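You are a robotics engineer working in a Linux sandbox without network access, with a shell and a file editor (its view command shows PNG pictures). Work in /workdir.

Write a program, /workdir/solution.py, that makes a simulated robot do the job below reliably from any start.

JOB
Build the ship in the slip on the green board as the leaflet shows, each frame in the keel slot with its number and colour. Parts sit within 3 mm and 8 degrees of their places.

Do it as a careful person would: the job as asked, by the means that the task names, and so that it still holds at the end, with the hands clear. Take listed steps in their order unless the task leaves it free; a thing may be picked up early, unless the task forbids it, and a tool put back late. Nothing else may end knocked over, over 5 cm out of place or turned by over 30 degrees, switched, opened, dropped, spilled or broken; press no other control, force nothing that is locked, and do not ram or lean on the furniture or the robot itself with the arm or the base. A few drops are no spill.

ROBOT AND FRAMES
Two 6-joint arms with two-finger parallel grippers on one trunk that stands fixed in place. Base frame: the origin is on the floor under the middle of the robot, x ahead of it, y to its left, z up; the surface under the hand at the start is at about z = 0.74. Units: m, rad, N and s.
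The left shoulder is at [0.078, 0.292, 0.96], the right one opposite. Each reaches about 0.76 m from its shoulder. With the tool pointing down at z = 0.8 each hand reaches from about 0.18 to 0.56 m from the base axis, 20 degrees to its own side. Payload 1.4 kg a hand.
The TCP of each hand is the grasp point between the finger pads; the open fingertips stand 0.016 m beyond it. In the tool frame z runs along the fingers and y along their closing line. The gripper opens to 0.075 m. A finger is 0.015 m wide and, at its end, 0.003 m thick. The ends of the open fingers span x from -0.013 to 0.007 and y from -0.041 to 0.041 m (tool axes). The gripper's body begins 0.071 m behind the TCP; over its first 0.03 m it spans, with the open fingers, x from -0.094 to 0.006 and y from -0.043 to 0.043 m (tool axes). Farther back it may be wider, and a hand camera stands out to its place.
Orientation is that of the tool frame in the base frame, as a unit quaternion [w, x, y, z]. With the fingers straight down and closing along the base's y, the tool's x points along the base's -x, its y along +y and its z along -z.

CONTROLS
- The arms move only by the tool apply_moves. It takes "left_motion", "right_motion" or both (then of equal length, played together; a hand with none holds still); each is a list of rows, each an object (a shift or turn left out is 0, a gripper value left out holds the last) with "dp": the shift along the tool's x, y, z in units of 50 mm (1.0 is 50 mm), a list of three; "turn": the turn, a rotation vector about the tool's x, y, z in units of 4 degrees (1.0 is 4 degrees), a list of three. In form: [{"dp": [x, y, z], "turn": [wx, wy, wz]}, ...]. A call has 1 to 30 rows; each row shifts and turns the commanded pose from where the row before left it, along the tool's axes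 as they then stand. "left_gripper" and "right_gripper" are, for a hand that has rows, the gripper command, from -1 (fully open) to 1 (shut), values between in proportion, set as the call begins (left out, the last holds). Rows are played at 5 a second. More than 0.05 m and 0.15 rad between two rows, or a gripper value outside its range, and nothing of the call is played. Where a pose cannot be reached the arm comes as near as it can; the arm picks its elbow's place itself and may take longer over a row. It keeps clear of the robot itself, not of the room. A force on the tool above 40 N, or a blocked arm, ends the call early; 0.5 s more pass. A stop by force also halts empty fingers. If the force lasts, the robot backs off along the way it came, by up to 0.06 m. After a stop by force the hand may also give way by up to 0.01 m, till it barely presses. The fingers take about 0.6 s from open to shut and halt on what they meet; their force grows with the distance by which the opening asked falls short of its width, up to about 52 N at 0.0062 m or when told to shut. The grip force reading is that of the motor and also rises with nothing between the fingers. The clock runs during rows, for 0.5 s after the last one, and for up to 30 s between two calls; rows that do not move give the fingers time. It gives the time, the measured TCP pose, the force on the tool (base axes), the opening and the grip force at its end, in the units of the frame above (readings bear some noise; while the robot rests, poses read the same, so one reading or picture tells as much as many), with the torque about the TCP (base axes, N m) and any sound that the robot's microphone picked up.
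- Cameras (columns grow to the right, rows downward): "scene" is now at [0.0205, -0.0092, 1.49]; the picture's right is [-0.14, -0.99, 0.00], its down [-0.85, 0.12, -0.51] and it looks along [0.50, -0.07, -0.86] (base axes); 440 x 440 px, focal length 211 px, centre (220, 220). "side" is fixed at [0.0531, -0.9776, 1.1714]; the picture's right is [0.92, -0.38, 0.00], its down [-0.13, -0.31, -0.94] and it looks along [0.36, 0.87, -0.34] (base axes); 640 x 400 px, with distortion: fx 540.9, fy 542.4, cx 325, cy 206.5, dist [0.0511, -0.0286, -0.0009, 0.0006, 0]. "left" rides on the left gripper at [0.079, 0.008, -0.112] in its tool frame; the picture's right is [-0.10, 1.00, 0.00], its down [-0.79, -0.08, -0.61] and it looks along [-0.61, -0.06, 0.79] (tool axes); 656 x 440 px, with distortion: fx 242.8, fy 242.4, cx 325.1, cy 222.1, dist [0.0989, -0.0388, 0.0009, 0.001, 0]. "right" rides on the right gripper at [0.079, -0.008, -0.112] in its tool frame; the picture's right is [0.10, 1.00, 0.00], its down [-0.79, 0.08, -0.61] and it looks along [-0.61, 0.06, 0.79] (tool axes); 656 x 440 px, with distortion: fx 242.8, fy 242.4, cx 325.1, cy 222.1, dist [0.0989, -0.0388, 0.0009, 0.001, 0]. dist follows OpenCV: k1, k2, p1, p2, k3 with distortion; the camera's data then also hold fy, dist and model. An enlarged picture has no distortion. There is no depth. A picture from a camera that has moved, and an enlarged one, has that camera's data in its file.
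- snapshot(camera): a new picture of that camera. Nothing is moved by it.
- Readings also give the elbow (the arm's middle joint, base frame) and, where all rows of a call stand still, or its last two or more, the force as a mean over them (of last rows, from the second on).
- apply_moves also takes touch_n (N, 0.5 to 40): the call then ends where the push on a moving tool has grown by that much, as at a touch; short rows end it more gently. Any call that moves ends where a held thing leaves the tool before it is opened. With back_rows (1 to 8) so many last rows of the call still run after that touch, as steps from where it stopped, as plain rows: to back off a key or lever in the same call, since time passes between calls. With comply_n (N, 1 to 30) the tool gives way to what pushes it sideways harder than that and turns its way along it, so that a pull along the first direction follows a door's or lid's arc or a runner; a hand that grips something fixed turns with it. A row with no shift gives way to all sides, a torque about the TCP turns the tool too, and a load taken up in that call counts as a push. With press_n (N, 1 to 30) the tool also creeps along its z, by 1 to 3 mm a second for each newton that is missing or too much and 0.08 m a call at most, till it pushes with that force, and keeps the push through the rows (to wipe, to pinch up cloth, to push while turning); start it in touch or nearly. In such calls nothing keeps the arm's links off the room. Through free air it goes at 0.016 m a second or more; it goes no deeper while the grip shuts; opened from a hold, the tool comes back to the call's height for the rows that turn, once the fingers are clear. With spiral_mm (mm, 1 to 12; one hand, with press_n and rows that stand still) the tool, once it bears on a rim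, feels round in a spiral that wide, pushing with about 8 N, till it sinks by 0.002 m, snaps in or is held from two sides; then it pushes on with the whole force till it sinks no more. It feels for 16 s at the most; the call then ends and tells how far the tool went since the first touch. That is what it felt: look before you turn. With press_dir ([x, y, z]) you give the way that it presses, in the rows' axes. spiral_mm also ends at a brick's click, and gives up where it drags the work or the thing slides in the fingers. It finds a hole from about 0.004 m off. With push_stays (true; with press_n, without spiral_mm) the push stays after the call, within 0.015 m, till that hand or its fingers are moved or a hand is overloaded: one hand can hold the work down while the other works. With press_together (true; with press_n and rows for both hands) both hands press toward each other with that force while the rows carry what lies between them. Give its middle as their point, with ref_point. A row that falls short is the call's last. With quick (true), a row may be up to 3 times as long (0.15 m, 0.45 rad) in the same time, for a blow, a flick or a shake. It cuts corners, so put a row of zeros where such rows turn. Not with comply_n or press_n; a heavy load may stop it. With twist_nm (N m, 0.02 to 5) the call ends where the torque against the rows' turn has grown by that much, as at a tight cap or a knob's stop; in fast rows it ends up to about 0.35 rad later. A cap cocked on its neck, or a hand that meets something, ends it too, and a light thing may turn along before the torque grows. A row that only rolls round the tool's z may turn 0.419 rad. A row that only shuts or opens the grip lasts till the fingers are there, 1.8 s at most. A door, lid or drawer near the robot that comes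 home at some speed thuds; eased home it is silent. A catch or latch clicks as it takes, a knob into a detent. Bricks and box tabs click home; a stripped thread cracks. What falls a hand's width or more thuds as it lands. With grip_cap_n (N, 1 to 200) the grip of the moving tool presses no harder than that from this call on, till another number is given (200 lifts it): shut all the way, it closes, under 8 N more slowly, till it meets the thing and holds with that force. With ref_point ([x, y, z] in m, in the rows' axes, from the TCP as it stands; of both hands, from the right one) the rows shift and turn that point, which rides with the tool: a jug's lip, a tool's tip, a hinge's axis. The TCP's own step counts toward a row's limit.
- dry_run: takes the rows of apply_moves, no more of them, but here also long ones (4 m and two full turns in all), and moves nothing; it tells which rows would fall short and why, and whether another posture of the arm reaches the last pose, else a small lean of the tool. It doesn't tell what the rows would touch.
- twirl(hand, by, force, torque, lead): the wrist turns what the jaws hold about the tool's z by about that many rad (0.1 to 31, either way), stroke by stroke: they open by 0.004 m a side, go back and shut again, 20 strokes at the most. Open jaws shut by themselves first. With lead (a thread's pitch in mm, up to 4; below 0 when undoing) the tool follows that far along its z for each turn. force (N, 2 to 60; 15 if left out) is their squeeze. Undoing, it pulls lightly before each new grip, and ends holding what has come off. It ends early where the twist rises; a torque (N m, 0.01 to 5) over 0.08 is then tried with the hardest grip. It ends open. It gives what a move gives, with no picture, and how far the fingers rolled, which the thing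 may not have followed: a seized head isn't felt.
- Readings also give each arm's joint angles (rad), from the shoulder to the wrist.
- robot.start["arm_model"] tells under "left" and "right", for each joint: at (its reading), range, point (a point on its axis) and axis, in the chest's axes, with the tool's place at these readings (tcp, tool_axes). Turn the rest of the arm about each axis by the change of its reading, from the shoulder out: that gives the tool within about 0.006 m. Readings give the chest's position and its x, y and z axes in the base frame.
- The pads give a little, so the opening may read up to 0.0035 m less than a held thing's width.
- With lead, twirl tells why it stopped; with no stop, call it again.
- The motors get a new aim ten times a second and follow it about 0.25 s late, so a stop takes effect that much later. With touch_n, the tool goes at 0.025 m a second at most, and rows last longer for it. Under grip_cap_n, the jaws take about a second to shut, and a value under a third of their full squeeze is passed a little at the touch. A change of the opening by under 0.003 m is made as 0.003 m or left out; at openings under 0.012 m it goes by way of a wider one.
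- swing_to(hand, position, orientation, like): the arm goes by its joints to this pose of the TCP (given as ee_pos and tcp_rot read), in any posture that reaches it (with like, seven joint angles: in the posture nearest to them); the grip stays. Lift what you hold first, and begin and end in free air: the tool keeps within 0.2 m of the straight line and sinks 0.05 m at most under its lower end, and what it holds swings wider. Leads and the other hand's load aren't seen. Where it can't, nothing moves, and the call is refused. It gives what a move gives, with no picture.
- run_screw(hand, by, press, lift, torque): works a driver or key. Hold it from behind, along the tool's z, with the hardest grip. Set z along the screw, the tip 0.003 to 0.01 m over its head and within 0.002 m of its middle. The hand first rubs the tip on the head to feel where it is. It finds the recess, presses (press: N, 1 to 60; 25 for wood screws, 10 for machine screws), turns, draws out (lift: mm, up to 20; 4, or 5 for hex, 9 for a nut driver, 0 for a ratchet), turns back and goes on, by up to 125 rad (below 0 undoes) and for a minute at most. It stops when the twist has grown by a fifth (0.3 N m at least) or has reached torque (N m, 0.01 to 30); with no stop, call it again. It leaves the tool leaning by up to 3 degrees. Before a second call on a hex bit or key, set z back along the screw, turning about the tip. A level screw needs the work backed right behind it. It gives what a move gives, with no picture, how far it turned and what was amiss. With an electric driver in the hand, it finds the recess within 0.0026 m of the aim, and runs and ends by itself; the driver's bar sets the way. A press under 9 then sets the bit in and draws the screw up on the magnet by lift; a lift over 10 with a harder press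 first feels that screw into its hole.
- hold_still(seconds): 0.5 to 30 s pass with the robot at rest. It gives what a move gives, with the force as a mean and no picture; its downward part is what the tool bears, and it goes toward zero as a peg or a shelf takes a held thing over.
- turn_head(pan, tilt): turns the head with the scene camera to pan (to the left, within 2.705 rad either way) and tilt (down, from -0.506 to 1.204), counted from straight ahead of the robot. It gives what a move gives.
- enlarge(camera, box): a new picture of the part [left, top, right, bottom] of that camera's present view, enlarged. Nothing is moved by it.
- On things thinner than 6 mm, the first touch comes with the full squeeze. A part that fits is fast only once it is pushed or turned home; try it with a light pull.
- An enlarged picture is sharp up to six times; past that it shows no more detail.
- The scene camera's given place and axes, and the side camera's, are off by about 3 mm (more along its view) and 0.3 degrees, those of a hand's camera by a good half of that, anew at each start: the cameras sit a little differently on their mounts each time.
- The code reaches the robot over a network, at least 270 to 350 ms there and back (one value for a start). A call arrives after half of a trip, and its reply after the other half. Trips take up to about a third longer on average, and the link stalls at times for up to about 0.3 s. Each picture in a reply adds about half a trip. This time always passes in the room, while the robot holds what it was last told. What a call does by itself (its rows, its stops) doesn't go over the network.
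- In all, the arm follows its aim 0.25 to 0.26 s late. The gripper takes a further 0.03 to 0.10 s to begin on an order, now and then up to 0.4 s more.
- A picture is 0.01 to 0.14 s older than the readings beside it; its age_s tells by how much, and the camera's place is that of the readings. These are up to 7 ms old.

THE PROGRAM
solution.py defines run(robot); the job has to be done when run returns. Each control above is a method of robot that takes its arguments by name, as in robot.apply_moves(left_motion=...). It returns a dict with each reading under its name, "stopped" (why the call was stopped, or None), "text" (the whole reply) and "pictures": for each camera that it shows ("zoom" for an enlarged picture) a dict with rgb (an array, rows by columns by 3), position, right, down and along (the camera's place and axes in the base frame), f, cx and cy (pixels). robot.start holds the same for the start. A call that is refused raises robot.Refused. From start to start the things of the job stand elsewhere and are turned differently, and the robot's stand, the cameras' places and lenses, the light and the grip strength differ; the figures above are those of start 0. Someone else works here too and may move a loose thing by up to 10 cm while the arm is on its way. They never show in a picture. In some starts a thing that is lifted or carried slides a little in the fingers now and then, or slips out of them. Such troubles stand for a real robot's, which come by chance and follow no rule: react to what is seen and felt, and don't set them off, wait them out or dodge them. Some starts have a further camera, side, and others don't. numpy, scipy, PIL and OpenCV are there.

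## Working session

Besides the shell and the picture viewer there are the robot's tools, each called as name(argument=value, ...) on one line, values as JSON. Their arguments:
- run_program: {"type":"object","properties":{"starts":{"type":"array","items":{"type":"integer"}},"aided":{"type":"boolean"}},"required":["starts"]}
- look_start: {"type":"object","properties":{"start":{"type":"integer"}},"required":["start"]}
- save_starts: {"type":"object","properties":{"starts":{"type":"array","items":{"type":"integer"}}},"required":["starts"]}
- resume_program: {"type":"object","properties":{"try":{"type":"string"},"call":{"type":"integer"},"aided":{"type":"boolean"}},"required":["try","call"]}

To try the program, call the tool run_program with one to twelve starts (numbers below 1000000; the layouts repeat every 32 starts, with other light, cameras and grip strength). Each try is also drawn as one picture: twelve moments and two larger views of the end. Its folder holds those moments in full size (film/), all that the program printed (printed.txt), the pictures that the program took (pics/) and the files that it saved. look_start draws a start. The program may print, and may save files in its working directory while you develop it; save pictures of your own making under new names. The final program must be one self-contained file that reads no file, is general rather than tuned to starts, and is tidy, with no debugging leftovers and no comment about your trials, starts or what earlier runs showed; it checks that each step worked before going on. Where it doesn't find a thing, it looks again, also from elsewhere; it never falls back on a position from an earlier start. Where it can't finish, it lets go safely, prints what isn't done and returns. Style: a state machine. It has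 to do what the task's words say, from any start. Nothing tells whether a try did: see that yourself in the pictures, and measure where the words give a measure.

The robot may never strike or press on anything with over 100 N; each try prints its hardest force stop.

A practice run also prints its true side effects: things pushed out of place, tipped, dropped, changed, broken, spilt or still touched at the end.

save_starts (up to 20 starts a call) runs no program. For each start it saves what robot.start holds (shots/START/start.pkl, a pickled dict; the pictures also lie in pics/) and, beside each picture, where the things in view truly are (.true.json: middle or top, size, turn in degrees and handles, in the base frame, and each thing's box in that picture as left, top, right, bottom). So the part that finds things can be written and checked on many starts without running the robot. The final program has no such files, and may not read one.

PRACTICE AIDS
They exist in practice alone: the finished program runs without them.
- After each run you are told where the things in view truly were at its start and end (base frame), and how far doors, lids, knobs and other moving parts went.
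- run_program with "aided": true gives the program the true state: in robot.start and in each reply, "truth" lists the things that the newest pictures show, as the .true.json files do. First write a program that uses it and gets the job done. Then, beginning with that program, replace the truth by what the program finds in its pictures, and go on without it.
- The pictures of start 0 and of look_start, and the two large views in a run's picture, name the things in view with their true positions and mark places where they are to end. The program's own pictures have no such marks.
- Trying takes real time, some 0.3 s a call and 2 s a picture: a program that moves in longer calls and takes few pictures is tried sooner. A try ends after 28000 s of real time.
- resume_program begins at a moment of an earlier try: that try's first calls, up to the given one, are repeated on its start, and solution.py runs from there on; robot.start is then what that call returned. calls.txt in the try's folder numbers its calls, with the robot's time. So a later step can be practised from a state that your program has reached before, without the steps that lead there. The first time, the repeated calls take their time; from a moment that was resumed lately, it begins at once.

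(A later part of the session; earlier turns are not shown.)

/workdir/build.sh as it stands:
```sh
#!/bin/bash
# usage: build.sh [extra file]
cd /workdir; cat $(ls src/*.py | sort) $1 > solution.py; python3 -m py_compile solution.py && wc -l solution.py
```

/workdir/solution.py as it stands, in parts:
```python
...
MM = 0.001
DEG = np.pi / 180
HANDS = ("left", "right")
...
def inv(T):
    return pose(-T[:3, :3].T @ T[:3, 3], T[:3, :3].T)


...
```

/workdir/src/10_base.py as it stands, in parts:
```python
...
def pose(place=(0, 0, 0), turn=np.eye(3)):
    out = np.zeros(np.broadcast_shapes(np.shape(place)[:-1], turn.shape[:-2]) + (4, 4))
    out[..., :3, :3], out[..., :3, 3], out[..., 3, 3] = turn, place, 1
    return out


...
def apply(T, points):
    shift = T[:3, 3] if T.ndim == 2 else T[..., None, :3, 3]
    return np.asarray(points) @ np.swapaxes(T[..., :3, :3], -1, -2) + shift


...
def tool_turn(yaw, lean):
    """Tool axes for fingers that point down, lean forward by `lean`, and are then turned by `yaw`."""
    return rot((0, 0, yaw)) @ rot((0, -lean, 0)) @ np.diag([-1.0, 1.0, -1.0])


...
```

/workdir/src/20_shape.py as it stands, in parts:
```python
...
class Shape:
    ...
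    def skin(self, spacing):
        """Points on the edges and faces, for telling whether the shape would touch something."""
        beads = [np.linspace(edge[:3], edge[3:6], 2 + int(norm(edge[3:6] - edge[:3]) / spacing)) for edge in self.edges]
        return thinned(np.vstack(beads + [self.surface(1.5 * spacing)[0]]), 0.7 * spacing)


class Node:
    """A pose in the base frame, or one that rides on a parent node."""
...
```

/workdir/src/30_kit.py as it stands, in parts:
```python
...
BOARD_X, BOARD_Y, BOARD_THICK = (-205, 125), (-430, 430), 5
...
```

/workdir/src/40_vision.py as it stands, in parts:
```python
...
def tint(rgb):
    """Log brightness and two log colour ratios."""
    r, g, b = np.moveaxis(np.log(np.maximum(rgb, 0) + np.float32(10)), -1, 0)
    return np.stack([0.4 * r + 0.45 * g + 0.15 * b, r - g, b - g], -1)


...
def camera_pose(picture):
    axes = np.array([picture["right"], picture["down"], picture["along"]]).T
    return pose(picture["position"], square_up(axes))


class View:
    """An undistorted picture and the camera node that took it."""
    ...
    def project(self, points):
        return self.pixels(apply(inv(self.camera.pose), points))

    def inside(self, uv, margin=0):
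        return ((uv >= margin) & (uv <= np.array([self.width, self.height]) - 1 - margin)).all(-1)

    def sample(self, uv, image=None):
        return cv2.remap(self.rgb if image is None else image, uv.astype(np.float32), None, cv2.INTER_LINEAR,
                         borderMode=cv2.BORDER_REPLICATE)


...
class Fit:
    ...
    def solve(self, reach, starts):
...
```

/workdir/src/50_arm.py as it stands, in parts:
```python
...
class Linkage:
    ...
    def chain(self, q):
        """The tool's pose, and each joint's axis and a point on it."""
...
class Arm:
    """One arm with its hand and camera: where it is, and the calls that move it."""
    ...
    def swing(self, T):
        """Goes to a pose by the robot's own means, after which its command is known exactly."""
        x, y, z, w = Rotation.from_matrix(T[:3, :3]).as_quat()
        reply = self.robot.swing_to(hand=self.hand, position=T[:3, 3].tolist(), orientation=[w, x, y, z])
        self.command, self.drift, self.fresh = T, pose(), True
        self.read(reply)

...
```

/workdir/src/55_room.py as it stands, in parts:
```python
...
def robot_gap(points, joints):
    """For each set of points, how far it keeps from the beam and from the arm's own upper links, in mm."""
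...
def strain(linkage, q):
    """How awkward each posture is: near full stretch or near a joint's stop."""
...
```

```bash
cd /workdir && cat src/50_arm.py src/55_room.py
```

```text
# ----------------------------------------------------------------------------- arms

def reading_pose(reply, hand):
    w, x, y, z = reply[hand + "_tcp_rot"]
    return pose(reply[hand + "_ee_pos"], Rotation.from_quat([x, y, z, w]).as_matrix())


class Linkage:
    """One arm's joints, and how its true pose differs from what the motors read.

    The difference is learnt from the pictures: an offset for each joint, a shift of the whole arm,
    a twist of the tool, and the sag of three joints.
    """
    JOINTS = [0, 1, 3, 4, 5, 6]
    DOUBT = np.r_[np.array([1, 1.5, 1.5, 4, 3, 4]) * DEG, [0.03] * 3, [0.003] * 3, [0.4 * DEG] * 3, 0.02, 0.04, 0.06]
    SCATTER = np.diag(np.r_[[0.001] * 3, [0.25 * DEG] * 3] ** 2)

    def __init__(self, start, hand):
        model = start["arm_model"][hand]
        chest = pose(start["chest position"], square_up(np.array(start["chest axes"]).T))
        self.zero = np.array(model["at"])[self.JOINTS]
        self.low, self.high = np.array(model["range"])[self.JOINTS].T
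        self.points = apply(chest, np.array(model["point"])[self.JOINTS])
        self.axes = unit(np.array(model["axis"])[self.JOINTS]) @ chest[:3, :3].T
        self.tool = chest @ pose(model["tcp"], square_up(np.array(model["tool_axes"]).T))
        self.cross = skew(self.axes)
        self.error, self.doubt = np.zeros(len(self.DOUBT)), np.diag(self.DOUBT ** 2)
        self.learn(self.zero, self.tool, np.diag([0.009 ** 2] * 3 + [1.0] * 3))

    def chain(self, q):
        """The tool's pose, and each joint's axis and a point on it."""
        angle = (q - self.zero)[..., None, None]
        turns = np.eye(3) + np.sin(angle) * self.cross + (1 - np.cos(angle)) * (self.cross @ self.cross)
        links = pose(self.points - (turns @ self.points[..., None])[..., 0], turns)
        frames = np.stack(list(itertools.accumulate(np.moveaxis(links, -3, 0), np.matmul)), -3)
        axes = (frames[..., :3, :3] @ self.axes[..., None])[..., 0]
        points = (frames[..., :3, :3] @ self.points[..., None])[..., 0] + frames[..., :3, 3]
        return frames[..., 5, :, :] @ self.tool, axes, points

    def read_pose(self, q):
        return self.chain(q)[0]

    def true_chain(self, q, error):
        T, axes, points = self.chain(q)
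        levers = (points[..., 5:, :] + T[..., None, :3, 3]) / 2 - points[..., 1:4, :]
        bent = q + error[..., :6]
        bent[..., 1:4] += error[..., 15:] * np.cross(axes[..., 1:4, :], levers)[..., 2]
        T, axes, points = self.chain(bent)
        return shifted(T, error[..., 6:9]) @ twist_pose(error[..., 9:15]), axes, points + error[..., None, 6:9]

    def true_pose(self, q):
        return self.true_chain(q, self.error)[0]

    def sensitivity(self, q):
        nudged = self.true_chain(q, self.error + 1e-5 * np.eye(len(self.error)))[0]
        return pose_twist(inv(self.true_pose(q)) @ nudged).T / 1e-5

    def pose_doubt(self, q):
        slope = self.sensitivity(q)
        return slope @ self.doubt @ slope.T + self.SCATTER

    def learn(self, q, seen, covariance):
        slope = self.sensitivity(q)
        gain = self.doubt @ slope.T @ inv(slope @ self.doubt @ slope.T + covariance + self.SCATTER)
        self.error = self.error + gain @ pose_twist(inv(self.true_pose(q)) @ seen)
        self.doubt = self.doubt - gain @ slope @ self.doubt + np.diag((0.004 * self.DOUBT) ** 2)

    def seeds(self, goals):
        """Postures to start from, with the elbow up and the wrist unflipped."""
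        way = goals[:, :3, 3] - 0.15 * goals[:, :3, 2] - 0.044 * goals[:, :3, 0] - self.points[0]
        q = np.tile([0, 0.4, 1.6, 0.9, np.pi / 2, 0], (len(goals), 1))
        q[:, 0] = np.arctan2(way[:, 1], way[:, 0]) * self.axes[0, 2]
        twist = inv(self.read_pose(q)) @ goals
        roll = np.arctan2(twist[:, 1, 0] - twist[:, 0, 1], twist[:, 0, 0] + twist[:, 1, 1])
        q[:, 5] = np.clip(roll * (self.axes[5] @ self.tool[:3, 2]), self.low[5], self.high[5])
        return q

    def solve(self, goals, seeds=None, true=True):
        """For a stack of tool poses, the joint readings that come nearest, and which of them get there."""
        q = self.seeds(goals) if seeds is None else np.array(np.broadcast_to(seeds, (len(goals), 6)))
        weight, size, active = np.array([1, 1, 1, 0.2, 0.2, 0.2]), np.full(len(q), np.inf), np.arange(len(q))
        for step in range(30):
            T, axes, points = self.true_chain(q[active], self.error) if true else self.chain(q[active])
            miss = weight * np.c_[(goals[active] - T)[:, :3, 3], rot_vector((goals[active] @ inv(T))[:, :3, :3])]
            last, size[active] = size[active], norm(miss, axis=1)
            going = (size[active] > 2e-5) & ((step < 6) | (size[active] < 0.95 * last))
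            active, miss = active[going], miss[going]
            if not len(active):
                break
            slope = np.concatenate([np.cross(axes, T[:, None, :3, 3] - points), axes], 2)[going] * weight
            damping = (1e-5 + 0.1 * size[active, None, None] ** 2) * np.eye(6)
            change = np.linalg.solve(slope @ slope.swapaxes(1, 2) + damping, slope @ miss[..., None])[..., 0]
            change /= np.maximum(1, 2 * np.abs(change).max(1, keepdims=True))
            q[active] = np.clip(q[active] + change, self.low, self.high)
        return q, size < 2e-4


class Arm:
    """One arm with its hand and camera: where it is, and the calls that move it."""
    FULL_OPENING = 0.075

    def __init__(self, robot, hand):
        self.robot, self.hand, self.side = robot, hand, 1 if hand == "left" else -1
        self.linkage = Linkage(robot.start, hand)
        self.lens = robot.start["pictures"][hand]
        self.tool = Node(pose())
        self.camera = Node(inv(reading_pose(robot.start, hand)) @ camera_pose(self.lens), self.tool)
        self.fingers = [Body(finger_shape(side), pose(), self.tool) for side in (1, -1)]
        self.finger_skins = [np.vstack([fine[fine[:, 2] > -0.01], finger.shape.skin(0.008)])
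                             for finger in self.fingers for fine in [finger.shape.skin(0.003)]]
        self.palm_skin = palm_shape().skin(0.013)
        self.drift = pose()                 # what the last picture showed beyond the linkage's model
        self.fresh = True                   # no picture has been taken since the last long move
        self.command = self.load = None
        self.parked = False
        self.read(robot.start)

    def read(self, reply):
        seed = np.array(reply[self.hand + "_joint angles"])[Linkage.JOINTS]
        self.q = self.linkage.solve(reading_pose(reply, self.hand)[None], seed, true=False)[0][0]
        self.width = reply[self.hand + "_grip_width"]
        self.tool.local = self.linkage.true_pose(self.q) @ self.drift
        for finger, side in zip(self.fingers, (1, -1)):
            finger.local = pose((0, side * self.width / 2, 0))

    def doubt(self):
        """The leeway of the tool's pose before a picture is fitted."""
        if self.fresh:
            return 1.3 * np.linalg.cholesky(self.linkage.pose_doubt(self.q))
        return leeway(0.0008, 0.25 * DEG)

    def trust(self, covariance):
        """Takes over the tool's pose as a picture has just shown it."""
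        if self.fresh:
            self.linkage.learn(self.q, self.tool.local, covariance)
        self.drift, self.fresh = inv(self.linkage.true_pose(self.q)) @ self.tool.local, False

    def skin(self, width):
        spread = [skin + (0, side * width / 2, 0) for skin, side in zip(self.finger_skins, (1, -1))]
        return np.vstack(spread + [self.palm_skin])

    def swing(self, T):
        """Goes to a pose by the robot's own means, after which its command is known exactly."""
        x, y, z, w = Rotation.from_matrix(T[:3, :3]).as_quat()
        reply = self.robot.swing_to(hand=self.hand, position=T[:3, 3].tolist(), orientation=[w, x, y, z])
        self.command, self.drift, self.fresh = T, pose(), True
        self.read(reply)

    def play(self, joints, opening=None):
        """One row for each of the postures; with an opening, the fingers are set as the rows begin."""
        self.parked = False
        for first in range(0, len(joints), 30):
            poses = self.linkage.read_pose(joints[first:first + 30])
            steps = pose_twist(inv(np.concatenate([self.command[None], poses[:-1]])) @ poses)
            rows = [{"dp": (step[:3] / 0.05).tolist(), "turn": (step[3:] / (4 * DEG)).tolist()} for step in steps]
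            call = {self.hand + "_motion": rows}
            if opening is not None:
                call[self.hand + "_gripper"] = float(1 - 2 * min(opening / self.FULL_OPENING, 1))
            reply = self.robot.apply_moves(**call)
            self.command = poses[-1]
            self.read(reply)
            if reply["stopped"]:
                self.command = reading_pose(reply, self.hand)
                raise Trouble(f"the {self.hand} arm was stopped: {reply['stopped']}")

    def aim(self):
        return self.linkage.solve(self.command[None], self.q, true=False)[0][0]

    def follow(self, postures, pace=1.0, opening=None):
        """Goes through postures that lie close together, starting and ending gently."""
        postures = np.vstack([self.aim(), postures])
        poses = self.linkage.read_pose(postures)
        shift, turn = pose_gap(poses[:-1], poses[1:])
        way = np.r_[0, np.cumsum(np.maximum(shift / 0.042, turn / 0.12) + 1e-9)] / pace
        speeds = np.ones(int(way[-1]) + 3)
        speeds[[0, -2, -1]] = 0.45, 0.55, 0.2
        marks = np.cumsum(speeds) / speeds.sum() * way[-1]
        self.play(np.stack([np.interp(marks, way, joint) for joint in postures.T], 1), opening)

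    def postures(self, poses):
        """Joint readings for tool poses near the present one."""
        q = self.linkage.solve(poses @ inv(self.drift), self.q)[0]
        if pose_gap(self.linkage.true_pose(q) @ self.drift, poses)[0].max() > 0.006:
            raise Trouble(f"the {self.hand} arm cannot reach that far")
        return q

    def glide(self, T, pace=0.2):
        """Commands a straight move to a pose of the tool."""
        start = self.linkage.true_pose(self.aim()) @ self.drift
        self.follow(self.postures(blend(start, T, np.linspace(0.2, 1, 5))), pace)

    def set_fingers(self, opening):
        self.play(np.tile(self.aim(), (4, 1)), opening)


# ----------------------------------------------------------------------------- room to move

class Relief:
    """The height of everything on the bench, grown by a row of margins, and the robot's own beam."""
    MARGINS = np.array([0, 1, 2, 3, 5, 8, 12, 18])
    CORNER, SIZE = np.array([-0.1, -0.9]), (950, 1700)

    def __init__(self, board, bodies):
        x, y = np.ogrid[:self.SIZE[0], :self.SIZE[1]]
        x, y = x + (self.CORNER[0] - board[0, 3]) / MM, y + (self.CORNER[1] - board[1, 3]) / MM
        leaflet = np.clip(1.6 * (x - 150), 0, 270) * (np.abs(y) < 260)
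        clutter = 50.0 * ((y < -590) | (y > 495))
        heights = (np.maximum(leaflet, clutter) + board[2, 3] / MM - BOARD_THICK).astype(np.float32)
        tops = []
        for body in bodies:
            T, shape = body.pose, body.shape
            for k in np.flatnonzero(shape.normals @ T[2, :3] > 0.01):
                points = apply(T, shape.points[shape.first[k]:shape.first[k + 1]])
                tops.append((points[:, 2].max() / MM, np.split((points[:, :2] - self.CORNER) / MM, shape.cuts[k])))
        drawn = np.zeros(self.SIZE, np.float32)
        for height, loops in sorted(tops, key=lambda top: top[0]):
            cv2.fillPoly(drawn, [np.rint(8 * loop[:, ::-1]).astype(np.int32) for loop in loops], height, shift=3)
        layers = [np.maximum(heights, drawn)]
        for grow in np.diff(self.MARGINS).tolist():
            disc = cv2.getStructuringElement(cv2.MORPH_ELLIPSE, (2 * grow + 1, 2 * grow + 1))
            layers.append(cv2.dilate(layers[-1], disc) + grow)
        self.layers = cv2.merge(layers).reshape(-1, len(layers))

    def clearance(self, points):
        """For each set of points, the largest of the margins that it keeps, or -1, in mm."""
        cell = np.clip(np.rint((points[..., :2] - self.CORNER) / MM).astype(int), 0, np.array(self.SIZE) - 1)
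        over = points[..., 2:].astype(np.float32) / MM > self.layers[cell[..., 0] * self.SIZE[1] + cell[..., 1]]
        return np.r_[-1, self.MARGINS][over.all(-2).sum(-1)]


SHELF = shelf_shape()


def robot_gap(points, joints):
    """For each set of points, how far it keeps from the beam and from the arm's own upper links, in mm."""
    beam = norm(np.maximum(np.maximum(SHELF.low - points, points - SHELF.high), 0), axis=-1)
    shoulder, upper = joints[..., 1:2, :], joints[..., 2:3, :] - joints[..., 1:2, :]
    share = np.clip(np.sum((points - shoulder) * upper, -1) / np.sum(upper ** 2, -1), -0.3, 1)
    link = norm(points - shoulder - share[..., None] * upper, axis=-1) - 0.045
    return np.minimum(beam, link).min(-1) / MM


def link_points(joints):
    """Points on the underside of the forearm and the wrist."""
    centres = np.stack([(joints[:, 2] + joints[:, 3]) / 2, joints[:, 3], joints[:, 4]], 1)
    ring = 0.04 * np.array([(1, 0, -0.5), (-1, 0, -0.5), (0, 1, -0.5), (0, -1, -0.5), (0, 0, -1)])
    return (centres[:, :, None] + ring).reshape(len(joints), -1, 3)


def room_at(arm, q, skin, relief):
    """For each posture, the clearance from the things on the bench and from the robot itself."""
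    T, _, joints = arm.linkage.true_chain(q, arm.linkage.error)
    points = apply(T, skin)
    return relief.clearance(np.concatenate([points, link_points(joints)], 1)), robot_gap(points, joints)


def strain(linkage, q):
    """How awkward each posture is: near full stretch or near a joint's stop."""
    joints = linkage.chain(q)[2]
    stretch = norm(joints[:, 3] - joints[:, 1], axis=1)
    spare = np.minimum(q - linkage.low, linkage.high - q).min(1)
    cost = np.maximum((stretch - 0.46) / 0.03, 0) ** 2 + np.maximum((0.25 - spare) / 0.1, 0) ** 2
    return np.where((stretch > 0.508) | (spare < 0.06), np.inf, cost)


def find_path(arm, goal, skin, relief):
    """Postures from the present one to `goal` that keep clear: straight, or lifted and bowed aside."""
    linkage, ends = arm.linkage, np.array([arm.q, goal])
    poses = linkage.true_pose(ends)
    tops = np.r_[np.arange(poses[:, 2, 3].min(), 1.06, 0.015), RNG.uniform(poses[:, 2, 3].min(), 1.06, 150)]
    shifts = RNG.normal(0, 0.05, (len(tops), 2, 3)) * (np.arange(len(tops)) >= len(tops) - 150)[:, None, None]
    shifts[..., 2] = np.maximum(tops[:, None] - poses[:, 2, 3], 0)
    vias = linkage.solve(shifted(poses, shifts).reshape(-1, 4, 4), np.tile(ends, (len(tops), 1)))[0].reshape(-1, 2, 6)
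    routes = np.concatenate([np.tile(ends[:1], (len(tops), 1, 1)), vias, np.tile(ends[1:], (len(tops), 1, 1))], 1)
    lengths = 0.5 * np.abs(np.diff(routes, axis=1)).max(2)
    end_room = room_at(arm, ends, skin, relief)
    for margin, robot_margin in ((18, 30), (12, 20), (5, 10)):
        for index in np.argsort(lengths.sum(1) + norm(shifts[..., :2], axis=2).sum(1)):
            way = np.r_[0, np.cumsum(lengths[index] + 1e-9)]
            marks = np.linspace(0, way[-1], 3 + int(way[-1] / 0.012))
            path = np.stack([np.interp(marks, way, joint) for joint in routes[index].T], 1)
            slack = np.maximum(np.c_[marks, way[-1] - marks] - 0.02, 0) * 150 - 2
            needs = [np.minimum((room + slack).min(1), most) for room, most in zip(end_room, (margin, robot_margin))]
            if all((room >= need[sample]).all() for sample in (slice(2, None, 5), slice(None))
                   for room, need in zip(room_at(arm, path[sample], skin, relief), needs)):
                return path
    raise Trouble(f"there is no clear way for the {arm.hand} arm")
```

```bash
cd /workdir && ls runs runs/007_start1 shots/0 shots/0/pics; cat x3.py | head -80; cat xhead.py; cat mont.py; cat t11.py | head -80
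```

```text
runs:
002_start1
003_start1
004_start1
005_start7
006_start7
007_start1
008_start1
008_start2
009_start1

runs/007_start1:
calls.txt
film
film.png
log.pkl
pics
printed.txt
solution.py

shots/0:
pics
start.pkl

shots/0/pics:
000_left.json
000_left.png
000_left.true.json
000_right.json
000_right.png
000_right.true.json
000_scene.json
000_scene.png
000_scene.true.json
000_side.json
000_side.png
000_side.true.json

import pickle
def run(robot):
    st=robot.start; h='right'; K=Linkage(st,h); log=[]
    def quat(T):
        x,y,z,w=Rotation.from_matrix(T[:3,:3]).as_quat(); return [w,x,y,z]
    S={}
    def swing(T):
        r=robot.swing_to(hand=h,position=T[:3,3].tolist(),orientation=quat(T)); S['cmd']=T; return r
    def play(Ts,**kw):
        rows=[]
        for T in Ts:
            t=pose_twist(inv(S['cmd'])@T); rows.append(dict(dp=(t[:3]/.05).tolist(),turn=(t[3:]/(4*DEG)).tolist())); S['cmd']=T
        return robot.apply_moves(right_motion=rows,**kw)
    def rec(tag,r,pic=True):
        p=robot.enlarge(camera=h,box=[128,40,528,310]) if pic else None
        log.append((tag,S['cmd'],r,p))

    def rec(tag,r): log.append((tag,S['cmd'],{k:v for k,v in r.items() if k!='pictures'}))
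    swing(pose((.45,-.12,.95),tool_turn(0,10*DEG)))
    T0=pose((.47,-.11,.87),tool_turn(0,10*DEG)); rec('swing',swing(T0)); q0=K.solve(T0,K.posture(T0),False)
    for k in range(6): rec('zero1',play([T0]))
    for k in range(3): rec('zero8',play([T0]*8))
    for k in range(1,9): rec('tiny',play([shifted(T0,(.0001*k,0,0))]))
    rec('home',play([T0]))
    for j in (0,1,2,3):
        for a in [.2,.4,.6,.8,1.0,1.2,1.4,1.2,1.0,.8,.6,.4,.2,0]:
            rec('j%d'%j,play([K.read_pose(q0+np.eye(6)[j]*a*DEG)]))
    for n in (1,4,12):
        for k in range(4):
            play([shifted(T0,(0,0,.02))]*2)
            r=play([shifted(T0,(0,0,.02*(1-(i+1)/n))) for i in range(n)]); rec('down%d'%n,r)
            rec('  then',robot.hold_still(seconds=.5))
    for k in range(4):
        play([shifted(T0,(0,0,.02))]*2); rec('swing',swing(T0))
    pickle.dump((st,log),open('log.pkl','wb'))

import pickle
def run(robot):
    st=robot.start; h='right'; K=Linkage(st,h); log=[]
    def quat(T):
        x,y,z,w=Rotation.from_matrix(T[:3,:3]).as_quat(); return [w,x,y,z]
    S={}
    def swing(T):
        r=robot.swing_to(hand=h,position=T[:3,3].tolist(),orientation=quat(T)); S['cmd']=T; return r
    def play(Ts,**kw):
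        rows=[]
        for T in Ts:
            t=pose_twist(inv(S['cmd'])@T); rows.append(dict(dp=(t[:3]/.05).tolist(),turn=(t[3:]/(4*DEG)).tolist())); S['cmd']=T
        return robot.apply_moves(right_motion=rows,**kw)
    def rec(tag,r,pic=True):
        p=robot.enlarge(camera=h,box=[128,40,528,310]) if pic else None
        log.append((tag,S['cmd'],r,p))
import sys, cv2, numpy as np
def mont(files, out, cols=2, scale=1.0, label=True):
    ims=[cv2.imread(f) if isinstance(f,str) else f for f in files]
    ims=[cv2.resize(i,None,fx=scale,fy=scale,interpolation=cv2.INTER_CUBIC if scale>1 else cv2.INTER_AREA) for i in ims]
    h=max(i.shape[0] for i in ims); w=max(i.shape[1] for i in ims)
    rows=(len(ims)+cols-1)//cols
    M=np.zeros((rows*h,cols*w,3),np.uint8)
    for k,i in enumerate(ims):
        r,c=divmod(k,cols); M[r*h:r*h+i.shape[0],c*w:c*w+i.shape[1]]=i
        if label and isinstance(files[k],str):
            cv2.putText(M,files[k].split('/')[-1],(c*w+3,r*h+12),0,0.4,(0,255,255),1)
    cv2.imwrite(out,M)
if __name__=='__main__':
    mont(sys.argv[4:],sys.argv[1],int(sys.argv[2]),float(sys.argv[3]))
from dev import *
st,log=pickle.load(open(f'runs/{sys.argv[1]}/log.pkl','rb')); h='right'; K=Linkage(st,h); q00=None
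for tag,cmd,r in log:
    q=np.array(r[h+'_joint angles'])[K.JOINTS]; qc=K.solve(cmd,q,False); Tr=reading_pose(r,h)
    if q00 is None: q00=qc
    print(f"{tag:7s}{r['time']:6.1f} r {(q-q00)/DEG} c-r {(qc-q)/DEG} dx {(Tr-cmd)[:3,3]*1e3} F {r[h+'_force']}")
```

View /workdir/start0/pics/000_scene.png

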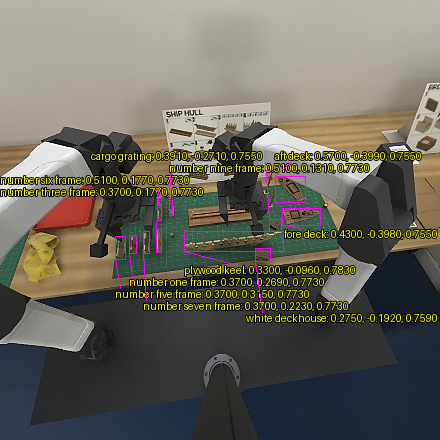

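```bash
cd /workdir && ls runs/006_start7/pics | head -50; cat runs/006_start7/calls.txt | head -30; python3 -c "
import json,glob
for f in sorted(glob.glob('runs/00[256]*/pics/*.json'))[:60]:
    if 'true' in f: continue
    d=json.load(open(f)); import cv2
    print(f, cv2.imread(f.replace('.json','.png')).shape, d['f'], d['cx'], d['cy'], d['position'])
"; cat shots/0/pics/000_scene.true.json | head -c 1500; python3 -c "
import pickle
for k in range(16):
    s=pickle.load(open(f'shots/{k}/start.pkl','rb')); p=s['pictures']['scene']; print(k,s['head pan, tilt'],p['f'],p['rgb'].shape,'dist' in p, p['position'], list(s['pictures']), s['pictures']['left']['rgb'].shape, s['pictures']['left']['f'])
print(s.keys())
"
```

```text
000_left.json
000_left.png
000_right.json
000_right.png
000_scene.json
000_scene.png
000_side.json
000_side.png
010_left.json
010_left.png
011_zoom.json
011_zoom.png
018_left.json
018_left.png
019_zoom.json
019_zoom.png
025_left.json
025_left.png
026_zoom.json
026_zoom.png
032_left.json
032_left.png
033_zoom.json
033_zoom.png
039_left.json
039_left.png
040_zoom.json
040_zoom.png
046_left.json
046_left.png
047_zoom.json
047_zoom.png
053_left.json
053_left.png
054_zoom.json
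054_zoom.png
060_left.json
060_left.png
061_zoom.json
061_zoom.png
071_right.json
071_right.png
072_zoom.json
072_zoom.png
078_right.json
078_right.png
079_zoom.json
079_zoom.png
085_right.json
085_right.png
1 1.4 s swing_to
2 3.1 s swing_to
3 4.7 s swing_to
4 6.8 s swing_to
5 7.9 s swing_to
6 9.2 s hold_still
7 9.6 s snapshot
8 10.1 s enlarge
9 11.4 s swing_to
10 13.4 s swing_to
11 14.6 s swing_to
12 15.9 s hold_still
13 16.2 s snapshot
14 16.7 s enlarge
15 18.3 s swing_to
16 20.3 s swing_to
17 21.5 s swing_to
18 22.9 s hold_still
19 23.2 s snapshot
20 23.8 s enlarge
21 25.2 s swing_to
22 26.7 s swing_to
23 27.9 s swing_to
24 29.3 s hold_still
25 29.7 s snapshot
26 30.2 s enlarge
27 31.6 s swing_to
28 33.2 s swing_to
29 34.2 s swing_to
30 35.6 s hold_still
runs/002_start1/pics/000_left.json (440, 656, 3) 242.8 325.1 222.1 [0.1604, 0.4951, 1.0763]
runs/002_start1/pics/000_right.json (440, 656, 3) 242.8 325.1 222.1 [0.2035, -0.4432, 1.0742]
runs/002_start1/pics/000_scene.json (440, 440, 3) 186.2 220.0 220.0 [0.0314, -0.0094, 1.5037]
runs/002_start1/pics/000_side.json (400, 640, 3) 475.1 325.0 206.5 [0.6849, -0.9288, 1.1761]
runs/005_start7/pics/000_left.json (440, 656, 3) 242.8 325.1 222.1 [0.2437, 0.0986, 1.0762]
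runs/005_start7/pics/000_right.json (440, 656, 3) 242.8 325.1 222.1 [0.2422, -0.2391, 1.0761]
runs/005_start7/pics/000_scene.json (440, 440, 3) 179.3 220.0 220.0 [0.0145, -0.0151, 1.4855]
runs/005_start7/pics/000_side.json (400, 640, 3) 468.3 325.0 206.5 [0.5681, -0.9642, 1.1872]
runs/006_start7/pics/000_left.json (440, 656, 3) 242.8 325.1 222.1 [0.2437, 0.0986, 1.0762]
runs/006_start7/pics/000_right.json (440, 656, 3) 242.8 325.1 222.1 [0.2422, -0.2391, 1.0761]
runs/006_start7/pics/000_scene.json (440, 440, 3) 179.3 220.0 220.0 [0.0145, -0.0151, 1.4855]
runs/006_start7/pics/000_side.json (400, 640, 3) 468.3 325.0 206.5 [0.5681, -0.9642, 1.1872]
runs/006_start7/pics/010_left.json (440, 656, 3) 242.8 325.1 222.1 [0.3057, 0.0188, 1.0254]
runs/006_start7/pics/011_zoom.json (444, 656, 3) 810.8 319.1 596.9 [0.3057, 0.0188, 1.0254]
runs/006_start7/pics/018_left.json (440, 656, 3) 242.8 325.1 222.1 [0.2921, 0.2603, 0.9277]
runs/006_start7/pics/019_zoom.json (444, 656, 3) 808.7 306.3 440.4 [0.292, 0.2604, 0.9277]
runs/006_start7/pics/025_left.json (440, 656, 3) 242.8 325.1 222.1 [0.1774, 0.0193, 0.9042]
runs/006_start7/pics/026_zoom.json (444, 656, 3) 809.1 296.5 440.5 [0.1774, 0.0193, 0.9042]
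runs/006_start7/pics/032_left.json (440, 656, 3) 242.8 325.1 222.1 [0.3207, -0.0235, 0.9031]
runs/006_start7/pics/033_zoom.json (444, 656, 3) 809.1 293.5 440.5 [0.3207, -0.0235, 0.903]
runs/006_start7/pics/039_left.json (440, 656, 3) 242.8 325.1 222.1 [0.1778, 0.2441, 1.0306]
runs/006_start7/pics/040_zoom.json (444, 656, 3) 809.1 303.1 446.9 [0.1778, 0.2441, 1.0306]
runs/006_start7/pics/046_left.json (440, 656, 3) 242.8 325.1 222.1 [0.2749, 0.2231, 1.0115]
runs/006_start7/pics/047_zoom.json (444, 656, 3) 809.1 293.5 443.7 [0.2749, 0.2231, 1.0114]
runs/006_start7/pics/053_left.json (440, 656, 3) 242.8 325.1 222.1 [0.1189, 0.1166, 0.8941]
runs/006_start7/pics/054_zoom.json (444, 656, 3) 809.5 290.3 447.0 [0.1189, 0.1166, 0.8941]
runs/006_start7/pics/060_left.json (440, 656, 3) 242.8 325.1 222.1 [0.1528, 0.0622, 1.033]
runs/006_start7/pics/061_zoom.json (444, 656, 3) 809.1 300.0 446.9 [0.1528, 0.0622, 1.033]
runs/006_start7/pics/071_right.json (440, 656, 3) 242.8 325.1 222.1 [0.304, -0.1905, 1.0286]
runs/006_start7/pics/072_zoom.json (444, 656, 3) 808.7 354.3 449.9 [0.304, -0.1905, 1.0286]
runs/006_start7/pics/078_right.json (440, 656, 3) 242.8 325.1 222.1 [0.2832, -0.3962, 1.0132]
runs/006_start7/pics/079_zoom.json (444, 656, 3) 808.7 354.3 446.8 [0.2832, -0.3961, 1.0131]
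runs/006_start7/pics/085_right.json (440, 656, 3) 242.8 325.1 222.1 [0.3561, -0.3974, 0.9916]
runs/006_start7/pics/086_zoom.json (444, 656, 3) 808.7 354.3 443.6 [0.3561, -0.3974, 0.9916]
runs/006_start7/pics/092_right.json (440, 656, 3) 242.8 325.1 222.1 [0.1324, -0.5126, 0.9084]
runs/006_start7/pics/093_zoom.json (444, 656, 3) 808.7 350.9 440.4 [0.1324, -0.5126, 0.9084]
runs/006_start7/pics/099_right.json (440, 656, 3) 242.8 325.1 222.1 [0.2418, -0.3962, 0.9074]
runs/006_start7/pics/100_zoom.json (444, 656, 3) 808.7 357.3 449.9 [0.2418, -0.3962, 0.9074]
runs/006_start7/pics/106_right.json (440, 656, 3) 242.8 325.1 222.1 [0.1752, -0.2793, 0.902]
runs/006_start7/pics/107_zoom.json (444, 656, 3) 808.7 357.3 446.8 [0.1752, -0.2793, 0.902]
runs/006_start7/pics/113_right.json (440, 656, 3) 242.8 325.1 222.1 [0.1738, -0.2994, 0.9486]
runs/006_start7/pics/114_zoom.json (444, 656, 3) 808.7 357.3 453.3 [0.1738, -0.2994, 0.9486]
runs/006_start7/pics/120_right.json (440, 656, 3) 242.8 325.1 222.1 [0.0793, -0.4548, 1.0103]
runs/006_start7/pics/121_zoom.json (444, 656, 3) 808.7 357.3 446.8 [0.0793, -0.4548, 1.0103]
runs/006_start7/pics/127_right.json (440, 656, 3) 242.8 325.1 222.1 [0.1528, -0.2338, 1.0315]
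runs/006_start7/pics/128_zoom.json (444, 656, 3) 808.7 360.4 443.6 [0.1528, -0.2338, 1.0315]
{"time_s": 0.0, "things": [{"name": "plywood keel", "centre": [0.33, -0.096, 0.783], "size": [0.352, 0.005, 0.076], "yaw": -90.0, "tilt": 0, "foot_top_z": [0.745, 0.821], "box": [184, 231, 283, 251]}, {"name": "number one frame", "centre": [0.37, 0.269, 0.773], "size": [0.005, 0.058, 0.056], "yaw": -90.0, "tilt": 0, "foot_top_z": [0.745, 0.801], "box": [129, 235, 136, 253]}, {"name": "number two frame", "centre": [0.51, 0.223, 0.773], "size": [0.005, 0.071, 0.056], "yaw": -90.0, "tilt": 0, "foot_top_z": [0.745, 0.801]}, {"name": "number three frame", "centre": [0.37, 0.177, 0.773], "size": [0.005, 0.08, 0.056], "yaw": -90.0, "tilt": 0, "foot_top_z": [0.745, 0.801], "box": [156, 229, 161, 252]}, {"name": "number four frame", "centre": [0.51, 0.315, 0.773], "size": [0.005, 0.086, 0.056], "yaw": -90.0, "tilt": 0, "foot_top_z": [0.745, 0.801]}, {"name": "number five frame", "centre": [0.37, 0.315, 0.773], "size": [0.005, 0.09, 0.056], "yaw": -90.0, "tilt": 0, "foot_top_z": [0.745, 0.801], "box": [115, 236, 125, 259]}, {"name": "number six frame", "centre": [0.51, 0.177, 0.773], "size": [0.005, 0.083, 0.056], "yaw": -90.0, "tilt": 0, "foot_top_z": [0.745, 0.801], "box": [157, 198, 161, 220]}, {"name": "number seven frame", "centre": [0.37, 0.223, 0.773], "size": [0.005, 0.075, 0.056], "yaw": -90.0, "tilt": 0, "foot_top_z": [0.745, 0.801], "box": [143, 231, 149, 253]}, {"name": "number eight frame", "centre": [0.51, 0.269, 0.773], "size": [0.005, 0.064, 0.056], "yaw": -90.0, "tilt"0 [-0.138, 1.04] 211.2 (440, 440, 3) False [ 0.0205 -0.0092  1.49  ] ['scene', 'right', 'left', 'side'] (440, 656, 3) 242.8
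1 [-0.12, 0.853] 186.2 (440, 440, 3) False [ 0.0314 -0.0094  1.5037] ['scene', 'right', 'left', 'side'] (440, 656, 3) 242.8
2 [-0.094, 1.025] 164.0 (440, 440, 3) False [ 0.0218 -0.0064  1.4911] ['scene', 'right', 'left', 'side'] (440, 656, 3) 242.8
3 [-0.094, 0.892] 216.3 (440, 440, 3) False [ 0.0297 -0.0071  1.5007] ['scene', 'right', 'left', 'side'] (440, 656, 3) 242.8
4 [-0.194, 0.955] 227.0 (440, 440, 3) False [ 0.025  -0.0139  1.496 ] ['scene', 'right', 'left', 'side'] (440, 656, 3) 242.8
5 [-0.335, 1.054] 182.1 (440, 440, 3) False [ 0.0165 -0.0217  1.4892] ['scene', 'right', 'left', 'side'] (440, 656, 3) 242.8
6 [-0.037, 1.14] 226.7 (440, 440, 3) False [ 0.0143 -0.0022  1.4838] ['scene', 'right', 'left', 'side'] (440, 656, 3) 242.8
7 [-0.244, 1.112] 179.3 (440, 440, 3) False [ 0.0145 -0.0151  1.4855] ['scene', 'right', 'left', 'side'] (440, 656, 3) 242.8
8 [-0.302, 1.079] 169.0 (440, 440, 3) False [ 0.0157 -0.0192  1.4875] ['scene', 'right', 'left', 'side'] (440, 656, 3) 242.8
9 [-0.347, 1.063] 211.0 (440, 440, 3) False [ 0.0157 -0.0223  1.4885] ['scene', 'right', 'left', 'side'] (440, 656, 3) 242.8
10 [-0.08, 0.911] 186.6 (440, 440, 3) False [ 0.0287 -0.006   1.4993] ['scene', 'right', 'left', 'side'] (440, 656, 3) 242.8
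11 [-0.166, 1.009] 165.5 (440, 440, 3) False [ 0.0221 -0.0113  1.4921] ['scene', 'right', 'left', 'side'] (440, 656, 3) 242.8
12 [-0.344, 1.052] 188.4 (440, 440, 3) False [ 0.0164 -0.0224  1.4892] ['scene', 'right', 'left', 'side'] (440, 656, 3) 242.8
13 [-0.075, 1.016] 205.6 (440, 440, 3) False [ 0.0225 -0.0052  1.4917] ['scene', 'right', 'left', 'side'] (440, 656, 3) 242.8
14 [-0.03, 1.065] 176.9 (440, 440, 3) False [ 0.0195 -0.002   1.4885] ['scene', 'right', 'left', 'side'] (440, 656, 3) 242.8
15 [-0.237, 1.145] 201.8 (440, 440, 3) False [ 0.0123 -0.0141  1.4834] ['scene', 'right', 'left', 'side'] (440, 656, 3) 242.8
dict_keys(['stopped', 'text', 'time', 'left_ee_pos', 'left_tcp_rot', 'left_force', 'left_torque', 'left_grip_width', 'left_grasp_force', 'left_joint angles', 'left_elbow', 'right_ee_pos', 'right_tcp_rot', 'right_force', 'right_torque', 'right_grip_width', 'right_grasp_force', 'right_joint angles', 'right_elbow', 'chest position', 'chest axes', 'head pan, tilt', 'pictures', 'arm_model'])
```

```bash
cd /workdir && cat > t12.py <<'E'
from dev import *
class R: pass
r=R(); r.start=pickle.load(open('shots/7/start.pkl','rb'))
for h in HANDS:
    a=Arm(r,h); s=a.side
    print(h,a.linkage.low/DEG,a.linkage.high/DEG,a.linkage.points, a.q/DEG)
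    for p,yaw,lean in [((0.14,0.60,0.99),75,0),((0.14,0.60,0.99),75,15),((0.10,0.62,0.99),85,15),((0.25,0.5,0.97),0,0),((0.18,0.6,1.0),60,20)]:
        T=pose((p[0],s*p[1],p[2]),tool_turn(s*yaw*DEG,lean*DEG))
        q,ok=a.linkage.solve(T[None]); _,_,J=a.linkage.chain(q)
        print(p,yaw,lean,q[0]/DEG,ok,robot_gap(apply(T[None],a.skin(.075)),J),strain(a.linkage,q),J[0,2],J[0,3], (T@a.camera.local)[:3,3])
for k in range(16):
    s=pickle.load(open(f'shots/{k}/start.pkl','rb')); print(k,s['left_ee_pos'],s['right_ee_pos'],s['chest position'], s['left_tcp_rot'])
E
python3 t12.py
```

```text
left [-148.  -88.    2.  -88.    2. -118.] [173. 118. 175.  88. 178. 118.] [[0.06 0.3  0.92]
 [0.08 0.29 0.96]
 [0.16 0.23 1.2 ]
 [0.37 0.09 1.2 ]
 [0.4  0.07 1.13]
 [0.37 0.09 1.09]] [34.4  22.11 81.67 76.5  90.21 34.41]
(0.14, 0.6, 0.99) 75 0 [-75.08  18.33  80.96  80.71  90.    -0.07] [ True] [83.] [1.51] [0.09 0.4  1.21] [0.15 0.64 1.23] [0.11 0.53 1.1 ]
(0.14, 0.6, 0.99) 75 15 [-75.09   4.08  97.38  63.54  89.97  -0.08] [ True] [103.] [0.] [0.07 0.34 1.22] [0.13 0.58 1.23] [0.11 0.5  1.08]
(0.1, 0.62, 0.99) 85 15 [-82.89   6.71  94.49  63.81  90.54   2.04] [ True] [107.78] [0.] [0.07 0.35 1.22] [0.1  0.6  1.23] [0.08 0.52 1.08]
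(0.25, 0.5, 0.97) 0 0 [-40.54   7.8   98.53  73.67  90.   -40.53] [ True] [117.79] [0.] [0.1  0.34 1.22] [0.29 0.5  1.21] [0.17 0.51 1.08]
(0.18, 0.6, 1.0) 60 20 [-68.63   2.4   97.46  60.34  87.06  -8.11] [ True] [109.58] [0.] [0.07 0.33 1.22] [0.16 0.56 1.24] [0.12 0.51 1.08]
right [-148.  -88.    2.  -88.    2. -118.] [173. 118. 175.  88. 178. 118.] [[ 0.06 -0.3   0.92]
 [ 0.08 -0.3   0.96]
 [ 0.12 -0.29  1.22]
 [ 0.36 -0.23  1.21]
 [ 0.4  -0.22  1.13]
 [ 0.37 -0.23  1.1 ]] [12.68  8.84 98.45 72.38 89.61 12.78]
(0.14, 0.6, 0.99) 75 0 [-75.04  18.34  80.95  80.71  90.01  -0.05] [ True] [82.95] [1.51] [ 0.09 -0.4   1.21] [ 0.15 -0.64  1.23] [ 0.11 -0.53  1.1 ]
(0.14, 0.6, 0.99) 75 15 [-75.04   4.09  97.38  63.54  89.99  -0.05] [ True] [102.99] [0.] [ 0.07 -0.34  1.22] [ 0.14 -0.58  1.23] [ 0.1  -0.5   1.08]
(0.1, 0.62, 0.99) 85 15 [-82.85   6.72  94.49  63.81  90.56   2.07] [ True] [107.74] [0.] [ 0.07 -0.35  1.22] [ 0.1  -0.6   1.23] [ 0.08 -0.52  1.08]
(0.25, 0.5, 0.97) 0 0 [-40.49   7.81  98.53  73.67  90.   -40.51] [ True] [117.79] [0.] [ 0.1  -0.34  1.22] [ 0.29 -0.5   1.21] [ 0.17 -0.51  1.08]
(0.18, 0.6, 1.0) 60 20 [-68.58   2.41  97.46  60.34  87.08  -8.09] [ True] [109.57] [0.] [ 0.07 -0.33  1.22] [ 0.16 -0.56  1.24] [ 0.12 -0.51  1.08]
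0 [0.2824, 0.1784, 1.0045] [0.3115, -0.1109, 0.9645] [0.0001, -0.0, 0.9601] [-0.002, 0.0, 1.0, -0.001]
1 [0.24, 0.4895, 0.9639] [0.2827, -0.4377, 0.9626] [0.0, 0.0, 0.96] [-0.001, -0.002, 1.0, 0.007]
2 [0.2518, 0.4766, 0.9985] [0.3129, -0.1174, 0.9645] [0.0001, -0.0, 0.96] [-0.001, -0.003, 1.0, 0.009]
3 [0.2512, 0.4723, 1.0224] [0.2724, -0.4497, 1.0177] [-0.0002, 0.0001, 0.96] [0.005, 0.0, 1.0, 0.004]
4 [0.2642, 0.462, 0.9642] [0.3511, -0.1797, 0.9642] [0.0, -0.0001, 0.96] [-0.001, 0.0, 1.0, 0.008]
5 [0.3157, 0.1061, 0.9652] [0.2466, -0.4828, 1.0179] [-0.0001, 0.0001, 0.9598] [-0.002, 0.001, 1.0, -0.003]
6 [0.295, 0.2608, 0.9653] [0.2901, -0.4139, 0.9606] [0.0, 0.0001, 0.96] [-0.002, 0.0, 1.0, -0.003]
7 [0.322, 0.0912, 0.9643] [0.3217, -0.23, 0.9649] [0.0, 0.0, 0.96] [-0.001, 0.0, 1.0, 0.003]
8 [0.266, 0.0593, 1.0047] [0.322, -0.2287, 0.9649] [0.0, -0.0, 0.9599] [0.0, 0.002, 1.0, -0.005]
9 [0.2693, 0.0423, 0.9993] [0.2763, -0.2783, 0.9652] [-0.0, 0.0002, 0.9599] [-0.001, 0.002, 1.0, -0.004]
10 [0.3419, 0.301, 0.9649] [0.2967, -0.4028, 0.961] [-0.0001, -0.0001, 0.9599] [0.004, 0.0, 1.0, 0.002]
11 [0.2503, 0.4771, 0.9638] [0.2724, -0.4485, 1.0035] [0.0002, 0.0, 0.9599] [-0.001, -0.001, 1.0, 0.009]
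12 [0.3094, 0.1223, 0.9651] [0.3686, -0.2413, 0.9639] [-0.0, 0.0, 0.9601] [-0.002, 0.002, 1.0, -0.004]
13 [0.3013, 0.1434, 0.997] [0.2783, -0.4411, 0.9629] [-0.0, -0.0001, 0.96] [-0.003, 0.0, 1.0, -0.002]
14 [0.2917, 0.2649, 0.9645] [0.297, -0.4035, 0.9978] [0.0001, -0.0002, 0.96] [-0.002, -0.001, 1.0, -0.002]
15 [0.3453, 0.1909, 0.9646] [0.267, -0.4581, 0.9635] [-0.0, 0.0001, 0.9601] [-0.001, 0.001, 1.0, -0.004]
```

```bash
cd /workdir && cat > src/60_find.py <<'E'
# ----------------------------------------------------------------------------- finding

BOARD_LEVEL = 0.745


def guess_board(view):
    """The pose of the green board to about a centimetre, and how well the picture fits it."""
    cell = 0.005
    grid = np.stack(np.meshgrid(np.arange(-0.1, 1, cell), np.arange(-1, 1, cell), [BOARD_LEVEL], indexing="ij"), -1)[:, :, 0]
    uv = view.project(grid)
    colour = tint(view.sample(uv))
    green = (colour[..., 1] < -0.2) & (colour[..., 2] < 0.02)
    wood = (colour[..., 1] > 0.05) & (colour[..., 2] < -0.15)
    evidence = (view.inside(uv) * (green - 0.5 * wood)).astype(np.float32)
    x, y = np.ogrid[-0.235:0.2351:cell, -0.46:0.4601:cell]
    on_board = (x > BOARD_X[0] * MM) & (x < BOARD_X[1] * MM) & (np.abs(y) < BOARD_Y[1] * MM)
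    pattern = np.where(on_board, 1, -1.0 * (x < BOARD_X[1] * MM + 0.03)).astype(np.float32) / on_board.sum()
    score = cv2.filter2D(evidence, -1, pattern, borderType=cv2.BORDER_CONSTANT)
    return pose(grid[np.unravel_index(np.argmax(score), score.shape)]), score.max()


def box_round(picture, camera, points, least):
    """The box for an enlarged picture, shaped like the camera's whole one, that holds the points."""
    size = np.array(picture["rgb"].shape[1::-1])
    seen = apply(inv(camera.pose), points)
    uv = picture["f"] * seen[:, :2] / np.maximum(seen[:, 2:], 0.02) + (picture["cx"], picture["cy"])
    low, high = np.clip(uv.min(0), 0, size), np.clip(uv.max(0), 0, size)
    half = size * np.clip(np.max((high - low) / size), least, 1) / 2
    middle = np.clip((low + high) / 2, half, size - half)
    return np.rint(np.r_[middle - half, middle + half]).astype(int).tolist()

E
cat > x4.py <<'E'

import pickle
def run(robot):
    log={}
    arms=[Arm(robot,h) for h in HANDS]
    for a in arms:
        a.swing(pose((0.14,a.side*0.6,0.99),tool_turn(a.side*75*DEG,15*DEG)))
    robot.turn_head(pan=-0.15,tilt=1.05)
    h,w=robot.start['pictures']['scene']['rgb'].shape[:2]
    p=robot.enlarge(camera='scene',box=[0,0,w,h])['pictures']['zoom']
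    cam=Node(camera_pose(p)); v=View(p,cam); B,s=guess_board(v); print(B[:3,3],s)
    log['whole']=p; log['tiles']=[]
    for y0,y1 in ((-.49,-.17),(-.19,.13),(.11,.43)):
        pts=apply(B,list(itertools.product((-.235,.16),(y0,y1),(0,))))
        box=box_round(p,cam,pts,1/6); print(box)
        log['tiles'].append(robot.enlarge(camera='scene',box=box)['pictures']['zoom'])
    pickle.dump(log,open('log.pkl','wb'))
E
./build.sh x4.py && cat > t13.py <<'E'
from dev import *
for k in range(16):
    s=pickle.load(open(f'shots/{k}/start.pkl','rb')); p=s['pictures']['scene']; v=View(p,Node(camera_pose(p))); B,sc=guess_board(v); print(k,B[:3,3]*1000,sc)
E
python3 t13.py
```

```text
1119 solution.py
0 [475. -95. 745.] 0.5747829
1 [520. -35. 745.] 0.6847865
2 [520. -85. 745.] 0.54035974
3 [520. -90. 745.] 0.712387
4 [ 470. -130.  745.] 0.65111643
5 [ 470. -140.  745.] 0.6253766
6 [470. -35. 745.] 0.6007443
7 [370. -90. 745.] 0.53690416
8 [ 425. -135.  745.] 0.46752614
9 [ 425. -180.  745.] 0.57854867
10 [470.  15. 745.] 0.63343966
11 [515. -85. 745.] 0.6794701
12 [ 425. -135.  745.] 0.63153464
13 [520. -35. 745.] 0.5421761
14 [520.  20. 745.] 0.562644
15 [470. -75. 745.] 0.7124314
```

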